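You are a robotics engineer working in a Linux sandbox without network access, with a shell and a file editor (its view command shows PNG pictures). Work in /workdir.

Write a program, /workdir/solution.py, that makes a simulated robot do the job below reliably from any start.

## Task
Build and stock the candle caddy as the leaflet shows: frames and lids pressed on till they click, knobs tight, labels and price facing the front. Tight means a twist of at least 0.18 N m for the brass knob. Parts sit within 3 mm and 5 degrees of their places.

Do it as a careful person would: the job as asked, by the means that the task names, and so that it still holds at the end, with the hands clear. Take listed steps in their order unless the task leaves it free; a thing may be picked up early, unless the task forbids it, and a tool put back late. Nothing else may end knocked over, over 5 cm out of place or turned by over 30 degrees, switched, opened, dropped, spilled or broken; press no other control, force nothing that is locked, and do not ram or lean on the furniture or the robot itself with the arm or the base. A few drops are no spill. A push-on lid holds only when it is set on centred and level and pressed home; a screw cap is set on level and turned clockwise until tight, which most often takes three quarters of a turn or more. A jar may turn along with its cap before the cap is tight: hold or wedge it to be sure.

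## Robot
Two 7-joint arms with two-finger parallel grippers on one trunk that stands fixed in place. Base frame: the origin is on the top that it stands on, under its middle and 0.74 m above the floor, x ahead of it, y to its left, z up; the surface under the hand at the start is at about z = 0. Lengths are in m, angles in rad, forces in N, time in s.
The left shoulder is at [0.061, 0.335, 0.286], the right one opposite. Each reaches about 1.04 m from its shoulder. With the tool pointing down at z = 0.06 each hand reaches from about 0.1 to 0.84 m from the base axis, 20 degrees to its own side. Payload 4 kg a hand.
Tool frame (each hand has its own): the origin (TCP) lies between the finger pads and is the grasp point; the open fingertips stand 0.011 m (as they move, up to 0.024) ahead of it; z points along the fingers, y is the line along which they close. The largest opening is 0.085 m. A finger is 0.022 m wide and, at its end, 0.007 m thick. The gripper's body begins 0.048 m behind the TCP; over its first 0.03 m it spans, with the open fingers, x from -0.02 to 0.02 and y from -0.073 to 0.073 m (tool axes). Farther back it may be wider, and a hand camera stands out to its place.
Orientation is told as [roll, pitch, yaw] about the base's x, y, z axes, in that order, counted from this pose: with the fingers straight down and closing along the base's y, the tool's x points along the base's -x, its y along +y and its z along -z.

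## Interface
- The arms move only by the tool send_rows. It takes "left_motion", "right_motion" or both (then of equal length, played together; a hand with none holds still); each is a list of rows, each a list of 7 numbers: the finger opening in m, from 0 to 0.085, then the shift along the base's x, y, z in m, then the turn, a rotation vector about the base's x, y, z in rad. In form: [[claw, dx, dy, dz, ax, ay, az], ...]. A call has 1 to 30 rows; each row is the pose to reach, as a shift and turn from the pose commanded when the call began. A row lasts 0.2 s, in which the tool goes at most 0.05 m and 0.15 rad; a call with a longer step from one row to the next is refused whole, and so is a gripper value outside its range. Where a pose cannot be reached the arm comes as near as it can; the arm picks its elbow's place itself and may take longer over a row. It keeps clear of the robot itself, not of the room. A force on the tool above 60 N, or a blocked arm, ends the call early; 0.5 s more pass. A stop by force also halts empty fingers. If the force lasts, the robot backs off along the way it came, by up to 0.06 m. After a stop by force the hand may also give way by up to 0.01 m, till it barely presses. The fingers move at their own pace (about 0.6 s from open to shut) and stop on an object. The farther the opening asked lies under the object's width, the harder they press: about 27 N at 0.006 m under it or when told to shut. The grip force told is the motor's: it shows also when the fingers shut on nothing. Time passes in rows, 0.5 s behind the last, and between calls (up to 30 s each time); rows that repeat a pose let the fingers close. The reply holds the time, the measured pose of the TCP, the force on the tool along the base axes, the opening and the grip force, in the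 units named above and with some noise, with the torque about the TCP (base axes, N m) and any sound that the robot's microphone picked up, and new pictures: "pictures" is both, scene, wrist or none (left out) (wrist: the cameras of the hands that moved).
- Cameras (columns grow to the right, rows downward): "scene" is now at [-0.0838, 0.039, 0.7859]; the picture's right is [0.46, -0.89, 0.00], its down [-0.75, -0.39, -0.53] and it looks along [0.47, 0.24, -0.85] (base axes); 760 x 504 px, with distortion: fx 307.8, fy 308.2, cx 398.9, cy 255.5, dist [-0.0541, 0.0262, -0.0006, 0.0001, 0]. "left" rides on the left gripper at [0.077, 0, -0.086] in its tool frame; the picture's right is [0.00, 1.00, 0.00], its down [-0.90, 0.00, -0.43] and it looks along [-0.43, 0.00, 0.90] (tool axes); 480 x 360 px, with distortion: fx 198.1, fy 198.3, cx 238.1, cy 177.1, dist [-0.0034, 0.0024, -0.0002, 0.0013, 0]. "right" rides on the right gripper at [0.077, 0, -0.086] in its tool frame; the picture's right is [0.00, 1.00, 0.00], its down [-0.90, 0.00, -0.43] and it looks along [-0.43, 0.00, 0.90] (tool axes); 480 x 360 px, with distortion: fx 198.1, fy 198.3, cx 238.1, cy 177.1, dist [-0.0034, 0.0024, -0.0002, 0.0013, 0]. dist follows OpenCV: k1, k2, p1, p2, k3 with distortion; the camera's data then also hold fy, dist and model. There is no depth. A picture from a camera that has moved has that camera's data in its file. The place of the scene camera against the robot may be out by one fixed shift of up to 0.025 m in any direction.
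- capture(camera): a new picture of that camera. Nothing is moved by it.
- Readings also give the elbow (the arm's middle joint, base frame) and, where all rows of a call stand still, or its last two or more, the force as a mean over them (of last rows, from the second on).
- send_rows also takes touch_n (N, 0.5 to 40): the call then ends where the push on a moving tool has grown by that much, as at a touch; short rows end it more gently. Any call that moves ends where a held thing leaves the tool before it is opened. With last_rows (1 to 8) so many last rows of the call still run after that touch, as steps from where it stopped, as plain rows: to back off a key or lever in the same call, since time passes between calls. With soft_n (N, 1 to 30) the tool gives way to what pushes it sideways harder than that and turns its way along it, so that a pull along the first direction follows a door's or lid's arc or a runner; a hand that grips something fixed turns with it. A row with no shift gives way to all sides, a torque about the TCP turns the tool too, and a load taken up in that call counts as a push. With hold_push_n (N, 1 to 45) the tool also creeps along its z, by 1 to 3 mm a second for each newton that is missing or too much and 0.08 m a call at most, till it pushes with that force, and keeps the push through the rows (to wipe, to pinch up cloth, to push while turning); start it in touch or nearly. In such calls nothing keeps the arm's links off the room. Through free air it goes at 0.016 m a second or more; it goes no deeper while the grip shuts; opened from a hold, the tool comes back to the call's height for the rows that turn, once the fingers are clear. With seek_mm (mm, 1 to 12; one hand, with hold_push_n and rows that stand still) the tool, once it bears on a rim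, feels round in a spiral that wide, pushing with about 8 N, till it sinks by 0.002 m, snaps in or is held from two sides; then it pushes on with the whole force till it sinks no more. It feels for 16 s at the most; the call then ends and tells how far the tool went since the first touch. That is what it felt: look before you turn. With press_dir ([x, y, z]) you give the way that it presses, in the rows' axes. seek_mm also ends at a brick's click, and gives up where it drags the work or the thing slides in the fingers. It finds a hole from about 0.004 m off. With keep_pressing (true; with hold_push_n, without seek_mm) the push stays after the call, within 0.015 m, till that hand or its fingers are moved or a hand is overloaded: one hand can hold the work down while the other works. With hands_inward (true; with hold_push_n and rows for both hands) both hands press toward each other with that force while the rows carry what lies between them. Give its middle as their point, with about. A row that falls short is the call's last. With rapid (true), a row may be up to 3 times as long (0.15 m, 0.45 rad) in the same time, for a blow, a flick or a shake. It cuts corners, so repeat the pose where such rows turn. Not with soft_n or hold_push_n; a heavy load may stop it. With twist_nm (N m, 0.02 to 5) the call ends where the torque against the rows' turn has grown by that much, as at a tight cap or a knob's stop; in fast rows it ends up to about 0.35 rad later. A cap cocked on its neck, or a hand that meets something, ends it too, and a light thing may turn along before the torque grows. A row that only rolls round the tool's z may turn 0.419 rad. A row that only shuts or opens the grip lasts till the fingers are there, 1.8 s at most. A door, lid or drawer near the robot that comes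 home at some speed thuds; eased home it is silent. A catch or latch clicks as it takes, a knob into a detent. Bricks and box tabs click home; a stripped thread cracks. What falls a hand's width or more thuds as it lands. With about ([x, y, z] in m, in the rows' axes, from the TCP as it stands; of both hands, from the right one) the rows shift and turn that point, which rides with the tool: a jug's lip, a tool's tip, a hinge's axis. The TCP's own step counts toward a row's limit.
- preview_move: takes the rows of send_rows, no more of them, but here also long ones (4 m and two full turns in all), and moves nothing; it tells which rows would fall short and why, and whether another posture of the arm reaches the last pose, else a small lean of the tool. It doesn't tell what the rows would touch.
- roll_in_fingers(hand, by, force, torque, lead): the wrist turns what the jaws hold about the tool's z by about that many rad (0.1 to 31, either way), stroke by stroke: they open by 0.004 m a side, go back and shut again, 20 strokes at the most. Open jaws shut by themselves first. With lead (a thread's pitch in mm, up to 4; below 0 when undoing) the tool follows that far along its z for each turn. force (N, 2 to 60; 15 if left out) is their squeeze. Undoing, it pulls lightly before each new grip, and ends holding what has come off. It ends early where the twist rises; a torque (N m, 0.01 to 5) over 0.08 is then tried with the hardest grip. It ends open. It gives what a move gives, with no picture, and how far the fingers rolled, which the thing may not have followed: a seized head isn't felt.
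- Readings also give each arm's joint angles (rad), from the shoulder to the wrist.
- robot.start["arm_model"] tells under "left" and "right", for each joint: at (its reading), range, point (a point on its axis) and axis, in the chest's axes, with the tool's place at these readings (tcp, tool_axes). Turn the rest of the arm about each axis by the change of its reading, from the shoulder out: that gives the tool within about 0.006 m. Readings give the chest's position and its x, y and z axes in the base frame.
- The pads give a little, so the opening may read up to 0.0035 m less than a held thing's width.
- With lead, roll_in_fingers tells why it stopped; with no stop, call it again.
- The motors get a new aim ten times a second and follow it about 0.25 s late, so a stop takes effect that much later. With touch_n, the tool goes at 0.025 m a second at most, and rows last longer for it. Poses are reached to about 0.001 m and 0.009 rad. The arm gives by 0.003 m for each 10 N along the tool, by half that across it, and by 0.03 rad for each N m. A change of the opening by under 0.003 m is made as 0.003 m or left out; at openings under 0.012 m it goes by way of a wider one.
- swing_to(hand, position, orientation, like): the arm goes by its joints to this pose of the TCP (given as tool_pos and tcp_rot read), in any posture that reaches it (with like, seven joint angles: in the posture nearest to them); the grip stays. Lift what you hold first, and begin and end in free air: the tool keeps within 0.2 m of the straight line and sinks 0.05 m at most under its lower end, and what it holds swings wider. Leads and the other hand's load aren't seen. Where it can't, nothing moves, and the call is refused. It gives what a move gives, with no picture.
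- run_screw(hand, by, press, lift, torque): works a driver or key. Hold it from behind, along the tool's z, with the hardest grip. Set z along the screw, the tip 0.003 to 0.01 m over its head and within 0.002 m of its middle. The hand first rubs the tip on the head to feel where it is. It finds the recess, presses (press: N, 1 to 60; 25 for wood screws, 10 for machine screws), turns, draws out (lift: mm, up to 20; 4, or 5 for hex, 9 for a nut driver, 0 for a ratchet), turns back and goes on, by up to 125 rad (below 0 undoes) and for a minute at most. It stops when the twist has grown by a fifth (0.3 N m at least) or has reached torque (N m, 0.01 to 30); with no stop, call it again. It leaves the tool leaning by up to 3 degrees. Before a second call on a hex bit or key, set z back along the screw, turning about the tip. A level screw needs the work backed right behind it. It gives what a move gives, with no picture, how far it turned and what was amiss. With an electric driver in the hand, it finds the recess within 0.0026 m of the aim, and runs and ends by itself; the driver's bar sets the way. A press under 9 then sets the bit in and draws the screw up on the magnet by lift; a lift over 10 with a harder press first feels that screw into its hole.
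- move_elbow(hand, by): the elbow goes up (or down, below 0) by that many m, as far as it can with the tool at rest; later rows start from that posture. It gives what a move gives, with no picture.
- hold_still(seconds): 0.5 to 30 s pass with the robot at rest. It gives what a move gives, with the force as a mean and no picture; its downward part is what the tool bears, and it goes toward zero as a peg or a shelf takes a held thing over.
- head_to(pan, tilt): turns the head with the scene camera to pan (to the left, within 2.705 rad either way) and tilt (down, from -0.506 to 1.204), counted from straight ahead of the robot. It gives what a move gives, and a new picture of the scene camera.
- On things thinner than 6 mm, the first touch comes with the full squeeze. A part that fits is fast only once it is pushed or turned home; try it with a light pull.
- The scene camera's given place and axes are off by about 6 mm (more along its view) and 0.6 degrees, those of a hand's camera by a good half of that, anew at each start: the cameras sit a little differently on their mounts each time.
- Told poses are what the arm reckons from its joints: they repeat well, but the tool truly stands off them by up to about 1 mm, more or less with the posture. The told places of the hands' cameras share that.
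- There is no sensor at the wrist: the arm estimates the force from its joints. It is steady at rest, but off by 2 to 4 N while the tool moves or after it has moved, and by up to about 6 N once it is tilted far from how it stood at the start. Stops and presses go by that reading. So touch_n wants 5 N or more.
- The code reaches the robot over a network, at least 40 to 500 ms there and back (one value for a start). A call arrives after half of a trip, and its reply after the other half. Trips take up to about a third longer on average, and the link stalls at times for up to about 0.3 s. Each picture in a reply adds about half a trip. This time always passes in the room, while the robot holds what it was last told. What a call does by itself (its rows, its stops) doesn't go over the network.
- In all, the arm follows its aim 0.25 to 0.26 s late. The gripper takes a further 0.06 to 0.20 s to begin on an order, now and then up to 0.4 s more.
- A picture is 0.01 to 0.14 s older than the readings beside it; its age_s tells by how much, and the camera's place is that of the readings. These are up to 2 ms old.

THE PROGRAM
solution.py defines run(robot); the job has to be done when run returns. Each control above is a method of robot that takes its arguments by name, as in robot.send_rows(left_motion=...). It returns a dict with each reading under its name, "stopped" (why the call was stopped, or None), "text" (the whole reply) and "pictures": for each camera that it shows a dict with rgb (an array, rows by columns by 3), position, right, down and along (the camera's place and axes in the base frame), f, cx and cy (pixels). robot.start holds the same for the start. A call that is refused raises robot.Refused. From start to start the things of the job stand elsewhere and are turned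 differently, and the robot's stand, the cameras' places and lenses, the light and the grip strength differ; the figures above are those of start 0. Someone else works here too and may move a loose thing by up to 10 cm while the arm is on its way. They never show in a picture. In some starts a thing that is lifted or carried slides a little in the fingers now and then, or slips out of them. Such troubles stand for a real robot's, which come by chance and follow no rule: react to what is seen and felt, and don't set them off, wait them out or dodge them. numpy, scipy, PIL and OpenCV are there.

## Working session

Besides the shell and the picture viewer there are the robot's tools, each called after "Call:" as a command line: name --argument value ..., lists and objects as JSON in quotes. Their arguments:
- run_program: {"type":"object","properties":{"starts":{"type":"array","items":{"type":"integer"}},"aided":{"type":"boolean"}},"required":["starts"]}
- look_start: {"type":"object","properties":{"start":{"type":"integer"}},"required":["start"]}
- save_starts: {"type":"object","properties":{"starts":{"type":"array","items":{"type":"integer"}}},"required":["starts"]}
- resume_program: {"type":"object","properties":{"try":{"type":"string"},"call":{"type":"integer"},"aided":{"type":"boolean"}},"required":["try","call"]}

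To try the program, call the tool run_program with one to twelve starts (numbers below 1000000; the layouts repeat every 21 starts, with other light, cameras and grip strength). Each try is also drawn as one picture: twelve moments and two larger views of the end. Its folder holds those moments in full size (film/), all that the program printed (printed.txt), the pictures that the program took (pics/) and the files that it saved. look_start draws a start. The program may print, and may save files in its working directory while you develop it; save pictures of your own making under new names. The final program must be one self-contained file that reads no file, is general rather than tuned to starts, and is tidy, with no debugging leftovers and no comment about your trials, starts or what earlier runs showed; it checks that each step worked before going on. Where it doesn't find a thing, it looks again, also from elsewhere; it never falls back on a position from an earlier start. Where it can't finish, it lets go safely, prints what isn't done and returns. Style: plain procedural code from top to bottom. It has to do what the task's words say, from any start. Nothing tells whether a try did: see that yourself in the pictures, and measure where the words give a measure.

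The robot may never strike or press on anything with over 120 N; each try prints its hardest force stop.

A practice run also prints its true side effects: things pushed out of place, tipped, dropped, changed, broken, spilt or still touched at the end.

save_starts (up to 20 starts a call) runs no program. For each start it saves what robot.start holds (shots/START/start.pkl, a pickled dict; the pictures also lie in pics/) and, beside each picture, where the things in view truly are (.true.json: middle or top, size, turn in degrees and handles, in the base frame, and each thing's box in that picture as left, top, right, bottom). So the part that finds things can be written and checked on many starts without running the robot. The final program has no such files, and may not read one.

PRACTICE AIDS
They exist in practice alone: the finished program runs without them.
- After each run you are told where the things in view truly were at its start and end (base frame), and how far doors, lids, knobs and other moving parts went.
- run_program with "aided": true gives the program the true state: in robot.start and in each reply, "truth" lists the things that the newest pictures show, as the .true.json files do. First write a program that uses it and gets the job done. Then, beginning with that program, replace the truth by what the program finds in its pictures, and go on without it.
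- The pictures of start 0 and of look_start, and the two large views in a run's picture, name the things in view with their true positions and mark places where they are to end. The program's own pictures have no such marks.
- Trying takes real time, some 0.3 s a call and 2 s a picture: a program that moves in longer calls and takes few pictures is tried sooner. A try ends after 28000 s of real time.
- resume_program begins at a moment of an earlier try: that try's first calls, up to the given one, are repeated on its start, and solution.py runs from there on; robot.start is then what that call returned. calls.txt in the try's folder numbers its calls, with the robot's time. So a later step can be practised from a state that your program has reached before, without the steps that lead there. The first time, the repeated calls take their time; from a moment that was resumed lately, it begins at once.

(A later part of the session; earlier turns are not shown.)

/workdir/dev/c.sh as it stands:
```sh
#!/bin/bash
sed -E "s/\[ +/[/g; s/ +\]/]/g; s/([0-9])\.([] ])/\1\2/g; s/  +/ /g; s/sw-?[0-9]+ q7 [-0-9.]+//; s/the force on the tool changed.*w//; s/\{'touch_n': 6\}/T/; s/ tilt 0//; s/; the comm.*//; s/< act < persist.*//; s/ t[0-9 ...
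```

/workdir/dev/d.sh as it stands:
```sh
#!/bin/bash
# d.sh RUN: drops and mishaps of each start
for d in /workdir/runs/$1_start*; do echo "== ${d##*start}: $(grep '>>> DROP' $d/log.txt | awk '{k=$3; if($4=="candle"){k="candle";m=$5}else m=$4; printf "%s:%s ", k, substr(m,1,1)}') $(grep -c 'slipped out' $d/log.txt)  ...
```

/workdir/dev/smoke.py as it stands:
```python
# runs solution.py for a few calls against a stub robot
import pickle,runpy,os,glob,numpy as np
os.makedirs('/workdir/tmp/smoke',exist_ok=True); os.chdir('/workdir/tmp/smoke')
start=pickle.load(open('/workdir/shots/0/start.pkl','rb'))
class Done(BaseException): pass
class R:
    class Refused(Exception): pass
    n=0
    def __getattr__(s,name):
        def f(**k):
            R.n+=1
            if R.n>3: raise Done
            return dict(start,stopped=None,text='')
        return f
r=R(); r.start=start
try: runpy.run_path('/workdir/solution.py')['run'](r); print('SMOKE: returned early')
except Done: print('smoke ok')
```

```bash
cd /workdir; dev/d.sh 040
```

```text
== 88: candle:l candle:c candle:l lid:c knob:l  7 slips, 5 stand_up, END calls 1025 t2443 real 3130 cpu 486
    the knob is not where it was  x1 @852
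== 89: candle:c candle:c candle:l candle:l lid:c  5 slips, 0 stand_up, END calls 787 t1415 real 1443 cpu 118
    the fingers have missed the bar  x10 @598
    the bar has shifted in the fingers  x2 @743
    >>> FAILED handle bar the bar has shifted in the  x1 fingers
== 90: candle:l candle:c candle:c knob:l  4 slips, 3 stand_up, END calls 939 t2076 real 2727 cpu 338
    stopped in row 2 (left hand): the held thing left the tool; the commanded pose is now the  x1 @214
    the lid does not click  x1 @296
    the fingers have missed the lid  x1 @306
== 91: candle:c candle:l candle:l lid:c knob:l knob:c  6 slips, 11 stand_up, END calls 735 t1725 real 2647 cpu 510
    no hand can bring the green candle to its place  x11 @169
    >>> FAILED middle lower candle no hand can bring the green candle to its  x1 place
== 92: candle:l candle:l lid:c candle:c lid:c  4 slips, 1 stand_up, END calls 1554 t3113 real 3394 cpu 190
    the brown candle has shifted in the fingers  x3 @182
    the brown candle is not where it was  x1 @429
    the brown candle is nowhere to be seen  x10 @600
    >>> FAILED right upper candle the brown candle is nowhere to be  x1 seen
== 93: candle:l candle:l candle:c lid:l candle:l candle:l  4 slips, 0 stand_up, END calls 853 t1977 real 2209 cpu 148
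    the green candle has shifted in the fingers  x6 @170
    the brown candle is not where it was  x1 @233
== 94: candle:l candle:l lid:c frame:l knob:l  4 slips, 0 stand_up, END calls 1367 t3037 real 3988 cpu 113
    the green candle has shifted in the fingers  x3 @150
    the bar has shifted in the fingers  x3 @540
    the knob does not come tight  x12 @787
    >>> FAILED right knob the knob does not come  x1 tight
== 95: candle:c candle:c frame:c  3 slips, 1 stand_up, END calls 2100 t3883 real 3843 cpu 252
    the frame is nowhere to be seen  x22 @454
    >>> FAILED left frame the frame is nowhere to be  x1 seen
    the frame is not where it was  x1 @1430
    >>> FAILED right frame the frame is nowhere to be  x1 seen
== 96: candle:c candle:l candle:l  3 slips, 0 stand_up, END calls 711 t1560 real 1678 cpu 79
    the brown candle is not where it was  x1 @148
== 97: candle:c tier:l candle:c knob:l knob:l  6 slips, 0 stand_up, END calls 966 t2523 real 2784 cpu 329
    the green candle is not where it was  x1 @121
    no hand can bring the sign to its place  x11 @804
    >>> FAILED price sign no hand can bring the sign to its  x1 place
== 98: candle:l lid:l tier:l lid:c knob:l  5 slips, 0 stand_up, END calls 736 t1872 real 1830 cpu 96
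    the right hand fell short  x2 @523
== 99: tier:c candle:c lid:l  3 slips, 2 stand_up, END calls 763 t1668 real 1985 cpu 226
```

```bash
cd /workdir; for s in 91 94; do awk '/== install sign/{f=1} f' runs/040_start$s/log.txt | grep -v -E '^  #|plan|TEXT' | dev/c.sh | cut -c1-130| head -24; echo; done
```

```text
== install sign call 702 real 2564 cpu 507
 - find_front
 fit@707 sign q0.89 n90 x19 moved [0.6 -5.3 -0] [-0 0 71] at [562.7 617.6 6] ERR 0.7 -0.4 -0.0 yaw 0.6 tilt 3
 front@707 True turned 180.0 off camera -175 ERR 0.7 -0.4 -0.0 yaw -179.4 tilt 3
 - fetch
 fit@713 green candle q0.44 n56 x21 moved [0 -0.2 -1.2] [2 -0 -0] at [488.3 564.6 23.4] ERR -7.7 -31.4 25.4 yaw -89.9 tilt 90
 fit@713 sign q0.92 n142 x19 moved [0 -1.4 -0] [-0 -0 2] at [561.5 618.2 6] ERR -0.5 0.2 -0.0 yaw -179.3 tilt 3
 fit@717 sign q0.68 n90 x5 moved [-0 0.3 -0] [-0 -0 4] at [561.7 618.1 6] ERR 0.7 0.1 -0.0 yaw -179.0 tilt 2
 - set_down
 fit@722 sign HELD q1.00 n121 x1 moved [-0 0 -1.8] [-1 -1 0] at [421.5 243.1 55.3] ERR -0.5 0.1 2.3 yaw -179.2 tilt 2
 fit@722 base q0.73 n340 x5 moved [0.3 0.5 -0] [-0 0 -1] at [363.7 239 -0] ERR -0.4 -0.5 -0.0 yaw -0.1
 fit@727 sign HELD q0.95 n99 x1 moved [0 0 -0.4] [-0 0 0] at [421 242.9 53.3] ERR -0.0 -0.1 2.3 yaw -179.2 tilt 2
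 fit@727 base q0.77 n351 x5 moved [-0.1 -0.3 0] [0 0 4] at [364 239 -0] ERR -0.1 -0.5 -0.0 yaw 0.1
 - let_go
 - inspect
 fit@733 sign q0.56 n56 x5 moved [-0.2 -0.1 -0] [19 -0 0] at [421.6 242.9 8] ERR -0.4 -0.1 -0.0 yaw -179.9
 - withdraw
END calls 735 real 2647 cpu 510

== install sign call 1339 real 3923 cpu 111
 - find_front
 fit@1344 sign q0.90 n98 x19 moved [-0.6 -1 -0] [0 -0 -1] at [476.3 676.7 6] ERR -0.7 -1.3 -0.0 yaw 0.5
 front@1344 True turned 180.0 off camera -172 ERR -0.7 -1.3 -0.0 yaw -179.5
 - fetch
 fit@1350 sign q0.87 n146 x19 moved [-0.3 -0.7 -0] [0 0 -1] at [475.8 677.4 6] ERR -1.2 -0.6 -0.0 yaw -179.6
 fit@1354 sign q0.96 n140 x1 moved [-0 0.9 0] [-0 -0 8] at [476.6 676.9 6] ERR 0.6 -0.1 -0.0 yaw -179.1
 - set_down
 fit@1359 sign HELD q0.94 n119 x1 moved [-0.1 -0 -0.2] [1 -5 -0] at [346.5 223.8 52.9] ERR -0.5 0.8 -0.1 yaw -179.5
 fit@1359 base q0.69 n291 x5 moved [1.9 3.9 0] [0 -0 -8] at [287 235.6 -0] ERR -1.1 -0.6 -0.0 yaw 0.7
 - let_go
 - inspect
 fit@1365 sign q1.00 n106 x1 moved [-0.3 -0.1 -0] [10 0 -3] at [343.7 225.1 8] ERR -0.3 0.1 -0.0 yaw 179.6
 - withdraw
END calls 1367 real 3988 cpu 113
```

```bash
cd /workdir; ls; ls src dev tmp | head -150; wc -l src/*; cat dev/mk.sh
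```

```text
__pycache__
bak
dev
pics
runs
shots
solution.py
src
start0
tmp
dev:
base.py
c.sh
cam.py
d.sh
drop.py
eng.py
ex1.py
ex10.py
ex2.py
ex3.py
ex4.py
ex5.py
ex6.py
ex7.py
ex8.py
ex9.py
j.sh
kin.py
lg.sh
log.py
m.sh
mk.sh
mont.py
probes.py
res.sh
resume.py
score.py
smoke.py
sub.py
xp.py

src:
10_head.py
20_solids.py
22_parts.py
30_arms.py
40_fit.py
45_pose.py
50_find.py
55_look.py
60_plan.py
70_handle.py
80_steps.py
90_run.py

tmp:
_d.py
_ex.py
_res.py
a.png
a.py
a.txt
b.png
b.txt
b6.py
c.png
c.py
cal.py
e.py
e1.py
e2.py
e3.py
ed1.py
ed2.py
ed3.py
ed4.py
ex.py
f.py
f2.py
g2.py
g3.py
g4.py
g_base.py
g_base2.py
k.py
k1.png
k1.py
k2.py
k3.py
l.py
l.txt
lab.pkl
lab.py
lab_data.py
lab_eval.py
lab_pic.py
lay.py
log.txt
lost.py
m0.npy
m1.npy
o.png
p1.txt
p2.txt
plan_test.py
probes.py
pt1.txt
q.py
s1.py
s2.py
s3.py
s4.py
setup.py
smoke
surv.py
surv2.py
sv.py
sv2.py
t.py
t1.py
t2.py
t3.py
t4.py
t5.py
tip.py
tip2.py
trace.py
   92 src/10_head.py
   33 src/20_solids.py
  127 src/22_parts.py
  344 src/30_arms.py
  184 src/40_fit.py
   89 src/45_pose.py
  103 src/50_find.py
  303 src/55_look.py
  132 src/60_plan.py
  162 src/70_handle.py
  275 src/80_steps.py
   53 src/90_run.py
 1897 total
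#!/bin/bash
# mk.sh: final build; mk.sh log [experiment file]: with logging
cd /workdir
if [ -n "$1" ]; then cat src/*.py dev/log.py $2 > solution.py; else cat src/*.py > solution.py; fi
python3 -m py_compile solution.py && (python3 -m pyflakes solution.py 2>/dev/null | head)
(cd tmp && python3 -c "import runpy; runpy.run_path('../solution.py')")
python3 dev/smoke.py 2>&1 | tail -3
```

```bash
cd /workdir; cat src/55_look*
```

```text
# ---------------------------------------------------------------- looking at things

ON_TABLE = {"base": 1, "tier": 1, "bar": 1, "rack": 1, "lid": 5, "stand": 1, "knob": 2,
            "green candle": 2, "brown candle": 3}
IN_HOLDERS = {"rack": [("frame", (x, 0, 0.006)) for x in (-0.045, 0.045)], "stand": [("sign", (0, 0, 0.006))]}
STANDING = (0.008, 0.008, FIXED, FIXED, FIXED, 0.1)
LEAST_AGREEMENT = 0.55
# The ways in which a dropped part may come to rest on the table.
UPRIGHT, ON_SIDE, ON_BEVEL, ON_HEAD = np.eye(3), turn(y=PI / 2), turn(y=2.34), turn(y=PI)
FALLS = {"candle": (UPRIGHT, ON_SIDE), "lid": (UPRIGHT, ON_SIDE, ON_HEAD), "frame": (ON_SIDE,),
         "knob": (UPRIGHT, ON_SIDE, ON_BEVEL, ON_HEAD), "sign": (turn(x=PI / 2), turn(x=-PI / 2)),
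         "bar": (UPRIGHT, turn(x=PI / 2))}


def home_in(view, thing, spread, pivot=None):
    """Fits a thing to a view, if need be from several first guesses. Returns its pose, or None if it isn't there."""
    if pivot is None:
        pivot = middle_of(thing["kind"], thing["pose"]) if is_tipped(thing["pose"]) else thing["pose"]
    levers = np.r_[1, 1, 1, [np.linalg.norm(BOUNDS[thing["kind"]]["half"])] * 3]
    steps = [share * np.r_[corner, 0, 0, 0] * spread for corner in CORNERS for share in (0.5, 1.2)]
    steps += [share * step for step in np.diag(spread) for share in (-1.7, -0.8, 0.8, 1.7)]
    guesses = [np.zeros(6)]
    for step in sorted(steps, key=lambda step: np.linalg.norm(step * levers)):
        if np.linalg.norm((guesses - step) * levers, axis=1).min() > 0.0028:
            guesses.append(step)
    results = []
    for guess in guesses:
        results.append(fit([view], thing, spread, pivot, guess))
        if results[-1][1] > 0.93 and results[-1][2] >= 15:
            break
    pose, agreement, count = max(results, key=lambda r: r[1] * min(r[2], 30) - 100 * distance(r[0], thing["pose"]))
    return pose if count >= 10 and agreement > (LEAST_AGREEMENT if count < 40 else 0.42) else None


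def sight(view, thing, spread=STANDING, pivot=None):
    """Corrects a thing's pose by a view. If it isn't there, it counts as lost, or what it stands in does."""
    pose = home_in(view, thing, spread, pivot)
    if pose is None:
        thing["lost"] = not thing.get("placed")
        next(other for other in state["things"] if rests_on(thing, other) and not other["support"])["lost"] = True
        raise Mishap(f"the {thing['kind']} is not where it was")
    put(thing, pose)


def viewpoints(hand, at, away, leans):
    """Clear tool poses, all round, from which a hand's camera sees a point."""
    target = np.array([0.077, 0, -0.086]) + away * np.array([-np.sin(0.35), 0, np.cos(0.35)])
    solids, points = moving_solids(hand, state["load"]), obstacles(state["load"] and state["load"]["thing"])
    poses = [pointing(at, heading, lean) @ frame(-target) for lean in leans for heading in around(16)]
    return [pose for pose in poses if posture(hand, pose) is not None and clearance(solids, pose, points) > 0.025]


def overviews(hand):
    """Takes views of the whole table, ring by ring, and yields all views so far after each ring."""
    views = []
    for radius, bearings in ((0.42, (1.1, 0.5, -0.1, -0.7, -1.25)), (0.27, (-1.0, -0.3, 0.4, 1.1)),
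                             (0.54, (0.8, 0.2, -0.4, -1.0))):
        for bearing in bearings:
            bearing = bearing if hand == "left" else 0.7 - bearing / 2
            at = SHOULDER[hand][:2] + radius * np.array([np.cos(bearing), np.sin(bearing)])
            travel(hand, pointing((*at, 0.4), bearing, -0.12))
            views.append(take_view(hand))
        yield views


def survey():
    """Finds all parts, and notes what else the hands have to keep clear of."""
    for strictness, views in zip((1, 0.8, 0.6), overviews("left")):
        found = []
        for kind, count in ON_TABLE.items():
            found += [{"kind": kind, "pose": pose, "support": None}
                      for pose in spot(views, kind, found, strictness)[:count]]
        if len(found) == sum(ON_TABLE.values()):
            break
    else:
        raise Mishap("some parts are not to be seen")
    state["things"] = found + [{"kind": kind, "pose": holder["pose"] @ frame(at), "support": holder,
                                "holder": (holder, frame(at))}
                               for holder in found for kind, at in IN_HOLDERS.get(holder["kind"], [])]
    fence_off()


def fence_off():
    """Notes where there is surely table, and the leaflet, which leans back behind all parts seen at the far left."""
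    points = np.vstack([apply(thing["pose"], SURFACES[thing["kind"]]) for thing in state["things"]
                        if not thing.get("lost") and thing["pose"][2, 3] < 0.03])
    points = state["seen"] = np.vstack([state["seen"], points])
    state["table"] = cv2.convexHull(points[:, :2].astype(np.float32))
    foot = points[points[:, 1] > 0.42, 0].min(initial=0.3) - 0.005
    leaflet = [(x, y, min(0.27, 1.6 * (foot - x)))
               for x in np.arange(foot, -0.1, -0.007) for y in np.arange(0.39, 0.86, 0.01)]
    state["fixtures"] = np.vstack([TRUNK, leaflet])
    state["open"] = TABLE_TOP & ((GRID[..., 0] > foot - 0.07) | (GRID[..., 1] < 0.37))


def calibrate(hand, base):
    """Finds how a camera truly sits on its hand, from views of the base taken all round."""
    poses = [pose for side in SIDES
             for pose in viewpoints(hand, apply(base["pose"], (0.07 * side, 0, 0.025)), 0.24, (0, -0.4, 0.4))]
    chosen = poses[:1]
    while 0 < len(chosen) < 8:
        chosen.append(max(poses, key=lambda pose: min(np.linalg.norm((pose - other)[:3] * (1, 1, 3, 8))
                                                      for other in chosen)))
    views = []
    for pose in sorted(chosen, key=lambda pose: posture(hand, pose)[6]):
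        travel(hand, pose)
        views.append(take_view(hand))
    places = [home_in(view, base, (0.008, 0.008, 0.004, 0.01, 0.01, 0.1)) for view in views]
    change, agreement = np.zeros(12), [0, 0]
    for reach in (2, 5, 3, 2) if sum(place is not None for place in places) >= 3 else ():
        edges = [(view, find_edges(view, expected_edges(view, SHAPES["base"], place, surroundings(view, base)), reach))
                 for view, place in zip(views, places) if place is not None]

        def misfits(c):
            return [misses(view, some, base["pose"] @ nudge(c[6:]), SWELL, view["told"] @ nudge(c[:6]))[some["found"]]
                    for view, some in edges]

        for scale in (4, 1):
            change = solve(lambda c: np.concatenate(misfits(c)), change,
                           np.r_[[0.004] * 3, [0.008] * 3, 0.01, 0.01, FIXED, FIXED, FIXED, 0.1], scale * reach / 6, 400)
        agreement = [np.mean(np.abs(misfit) < 0.8) for misfit in misfits(change)]
        views = [dict(view, camera=view["told"] @ nudge(change[:6])) for view in views]
        places = [base["pose"] @ nudge(change[6:])] * len(views)
    if sorted(agreement)[1] < 0.7:
        base["lost"] = True
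        raise Mishap(f"the {hand} camera's views of the base do not agree")
    state["mount"][hand] = nudge(change[:6])
    put(base, places[0])


def views_round(hand, at, away, leans):
    """Takes views of a point from three sides, and yields all views so far after each."""
    views, first = [], heading_of(tool(hand))
    for side in (0, 2.1, -2.1):
        poses = viewpoints(hand, at, away, leans)
        poses = [pose for pose in poses if all(abs(wrap(heading_of(pose) - heading_of(view["tool"]))) > 0.6 for view in views)]
        if poses:
            travel(hand, min(poses, key=lambda pose: abs(wrap(heading_of(pose) - first - side))))
            views.append(take_view(hand))
            yield views


def read_mouth(views, candle):
    """Turns the pose of a lying candle so that its top is the end that the views show dark."""
    x, y = np.meshgrid(*[np.linspace(-0.013, 0.013, 7)] * 2)
    darker = 0
    for view, side in product(views, SIDES):
        end = np.dstack([x, y, 0 * x + 0.031 * (1 + side)])
        colours, weights = colours_at(view, candle, end, np.array([0, 0, side]))
        darker += side * (weights * (0.26 - colours.mean(2))).sum()
    if darker <= 0:
        turn_over(candle)


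def turn_over(thing):
    """Swaps the top and the foot of a thing's pose."""
    thing["pose"] = thing["pose"] @ frame(2 * BOUNDS[thing["kind"]]["pose"][:3, 3] * (0, 0, 1), turn(y=PI))


def likely_rests(views, thing):
    """The ways in which the views suggest that a part may rest on the table, the likeliest first."""
    kind = thing["kind"]
    known = [(SHAPES[other["kind"]], other["pose"]) for other in state["things"] if not rests_on(other, thing)]
    for view in views:
        view.setdefault("known", known)
    seen = [sighting for axes in FALLS[family(kind)] for sighting in sightings(views, kind, axes)[:3]]
    return [pose for score, pose in sorted(seen, key=lambda s: -s[0]) if score > 0.25 and colour_fits(views, kind, pose)]


def examine(hand, thing, guesses):
    """Looks closely at the first of some guesses how a part rests. Returns whether the views bear one out."""
    kind, was, results = thing["kind"], thing["pose"], []
    place, away = middle_of(kind, guesses[0]), max(0.22, 2.6 * np.linalg.norm(BOUNDS[kind]["half"]))
    views = max(views_round(hand, place[:3, 3], away, (0.3, 0)), key=len, default=[])
    if not views:
        return False
    for guess in guesses + likely_rests(views, thing):
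        middle = middle_of(kind, guess)
        if apart(middle, place) > 0.03:
            continue
        for yaw in around(1 if abs(guess[2, 2]) > 0.95 else 12 if is_round(kind) else 2):
            thing["pose"] = middle @ frame(axes=turn(z=yaw)) @ inverse(middle) @ guess
            results += [fit(views, thing, (0.008, 0.008, FIXED, FIXED, FIXED, 0.2), middle, np.r_[step, 0, 0, 0, 0])
                        for step in 0.005 * np.array([(0, 0), (1, 0), (-1, 0), (0, 1), (0, -1)])]
    thing["pose"] = was
    pose, agreement, count = max(results, key=lambda result: result[1] ** 2 * result[2] ** 0.5)
    blurred = family(kind) == "candle" and is_tipped(pose)         # by gloss and shade
    if not (agreement > 0.4 and count >= 50 if blurred else agreement > 0.65 and count >= 25):
        return False
    put(thing, pose)
    if blurred:
        read_mouth(views, thing)
    if kind == "sign" and is_tipped(pose) and read_price(views, thing) and thing["pose"][:3, 0] @ was[:3, 0] < 0:
        turn_over(thing)               # it topples round its length, which keeps its direction
    return True


def find_fallen(hand, thing, guesses, tried):
    """Examines the places of some guesses how a part rests, but for those tried before. Returns whether it is found."""
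    for first, guess in enumerate(guesses):
        place = middle_of(thing["kind"], guess)
        if all(apart(place, other) > 0.02 for other in tried):
            tried.append(place)
            if examine(hand, thing, guesses[first:]):
                return True
    return False


def find_moved(views, thing):
    """Looks in some views for a thing that cannot fall over, turned as little as may be. Returns whether it is found."""
    kind, known = thing["kind"], [other for other in state["things"] if not rests_on(other, thing)]
    pose = home_in(views[-1], thing, STANDING)
    poses = [pose] if pose is not None else [place @ frame(axes=turn(z=flip)) for place in spot(views, kind, known, 0.8)[:1]
                                             for flip in around(1 if kind == "base" else 2)]
    if poses:
        put(thing, min(poses, key=lambda pose: np.linalg.norm(turn_between(pose, thing["pose"]))))
    return bool(poses)


def search(hand, thing):
    """Finds a thing again that has been moved or dropped: first from close by, then from all over the table."""
    kind, was, tried = thing["kind"], thing["pose"], []
    for views in chain(views_round(hand, (*middle_of(kind, was)[:2, 3], 0), 0.42, (0, -0.3)), overviews(hand)):
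        if family(kind) in FALLS:
            guesses = [was if thing["support"] else None, home_in(views[-1], thing, STANDING)] + likely_rests(views, thing)
            found = find_fallen(hand, thing, [guess for guess in guesses if guess is not None], tried)
        else:
            found = find_moved(views, thing)
        if found:
            thing.update(lost=False, front=False, support=thing["support"] if distance(thing["pose"], was) < 0.005 else None)
            fence_off()
            return
    raise Mishap(f"the {kind} is nowhere to be seen")


def colours_at(view, thing, points, normals):
    """The colours at a 2-d array of points on a thing, and how squarely the view shows each."""
    world, eye = apply(thing["pose"], points), view["camera"][:3, 3]
    pixels = project(view, world)
    depth = cast(view, [(SHAPES[thing["kind"]], thing["pose"])] + surroundings(view, thing), pixels)[1]
    shown = in_picture(view, pixels, 2) & (depth > np.linalg.norm(world - eye, axis=2) - 0.003)
    facing = (unit(eye - world) * (normals @ thing["pose"][:3, :3].T)).sum(2)
    return sample(view["rgb"], pixels) + 0.02, np.clip(facing - 0.15, 0, 1) * shown


def read_label(views, candle):
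    """Turns a candle's pose so that its label faces -y. Returns whether the leaf on the label was measured."""
    glass, middle, foot = (0.013, 0.016, 0.057, 0.059), np.linspace(0.035, 0.049, 8), (0.024, 0.026)
    angles, heights = np.meshgrid(around(180), np.r_[glass, middle, foot])
    normals = np.dstack([np.sin(angles), -np.cos(angles), np.zeros_like(angles)])
    paper = 0                          # above zero where the label's height is untinted, and lighter than the glass
    for view in views:
        colours, weights = colours_at(view, candle, 0.0235 * normals + heights[..., None] * (0, 0, 1), normals)
        redness, facing = np.log(colours[4:, :, 0] / colours[4:, :, 1]), weights[2:12].min(0)
        lighter = np.log(colours[4:12, :, 0].mean(0) / colours[:4, :, 0].mean(0))
        likeness = np.minimum((lighter - 0.13) / 0.08, (0.14 - np.abs(redness).min(0)) / 0.04)
        paper = paper + np.clip(likeness, -1, 1) * np.minimum(facing, 0.1)
    off = np.abs(wrap(angles[0][:, None] - angles[0]))
    direction = angles[0, np.argmax((paper * (np.clip(8 * (0.82 - off), 0, 1) + 0.05 * np.cos(off))).sum(1))]
    redness, shown, measured = redness[:8].mean(0), facing > 0, False
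    for _ in range(3):
        off = wrap(angles[0] - direction)
        leaf, flanks = np.abs(off) < 0.4, (np.abs(np.abs(off) - 0.53) < 0.13) & shown
        if not flanks.any() or not shown[np.abs(off) < 0.3].all() or np.median(paper[flanks]) <= 0:
            break
        excess = np.maximum(redness - np.median(redness[flanks]) - 0.04, 0) * leaf
        measured = excess.max() > 0.08
        if measured:
            direction += (excess * off).sum() / excess.sum()
    if measured or not candle.get("front"):
        candle["pose"] = candle["pose"] @ frame(axes=turn(z=direction))
    return measured


def read_price(views, sign):
    """Turns the sign's pose so that its slate face is at -y. Returns whether a face was seen."""
    x, z = np.meshgrid(np.linspace(-0.025, 0.025, 15), np.linspace(0.016, 0.03, 6))
    for side in SIDES:
        normals = np.dstack([0 * x, side + 0 * x, 0 * x])
        colours, weights = colours_at(views[-1], sign, np.dstack([x, 0.002 * side + 0 * x, z]), normals)
        if (weights > 0.1).mean() > 0.5:
            red, _, blue = np.median(colours[weights > 0.1], axis=0)
            if (red / blue < 1.35) != (side < 0):
                sign["pose"] = sign["pose"] @ frame(axes=turn(z=PI))
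            return True
    return False


def find_front(hand, thing):
    """Looks at a candle or the sign from its likeliest front till that is known. Returns the view that tells."""
    read = read_price if thing["kind"] == "sign" else read_label
    poses, views = viewpoints(hand, apply(thing["pose"], (0, 0, 0.035)), 0.21, (0.2, -0.1, -0.4)), []
    while poses and len(views) < 5:
        pose = min(poses, key=lambda pose: abs(wrap(heading_of(pose) - yaw_of(thing["pose"]) + PI / 2))
                   - 0.6 * (pose[:2, 2] @ -pose[:2, 0]))
        poses = [other for other in poses if abs(wrap(heading_of(other) - heading_of(pose))) > 0.3]
        travel(hand, pose)
        views.append(take_view(hand))
        sight(views[-1], thing)
        if read(views, thing):
            return views[-1]
    return None
```

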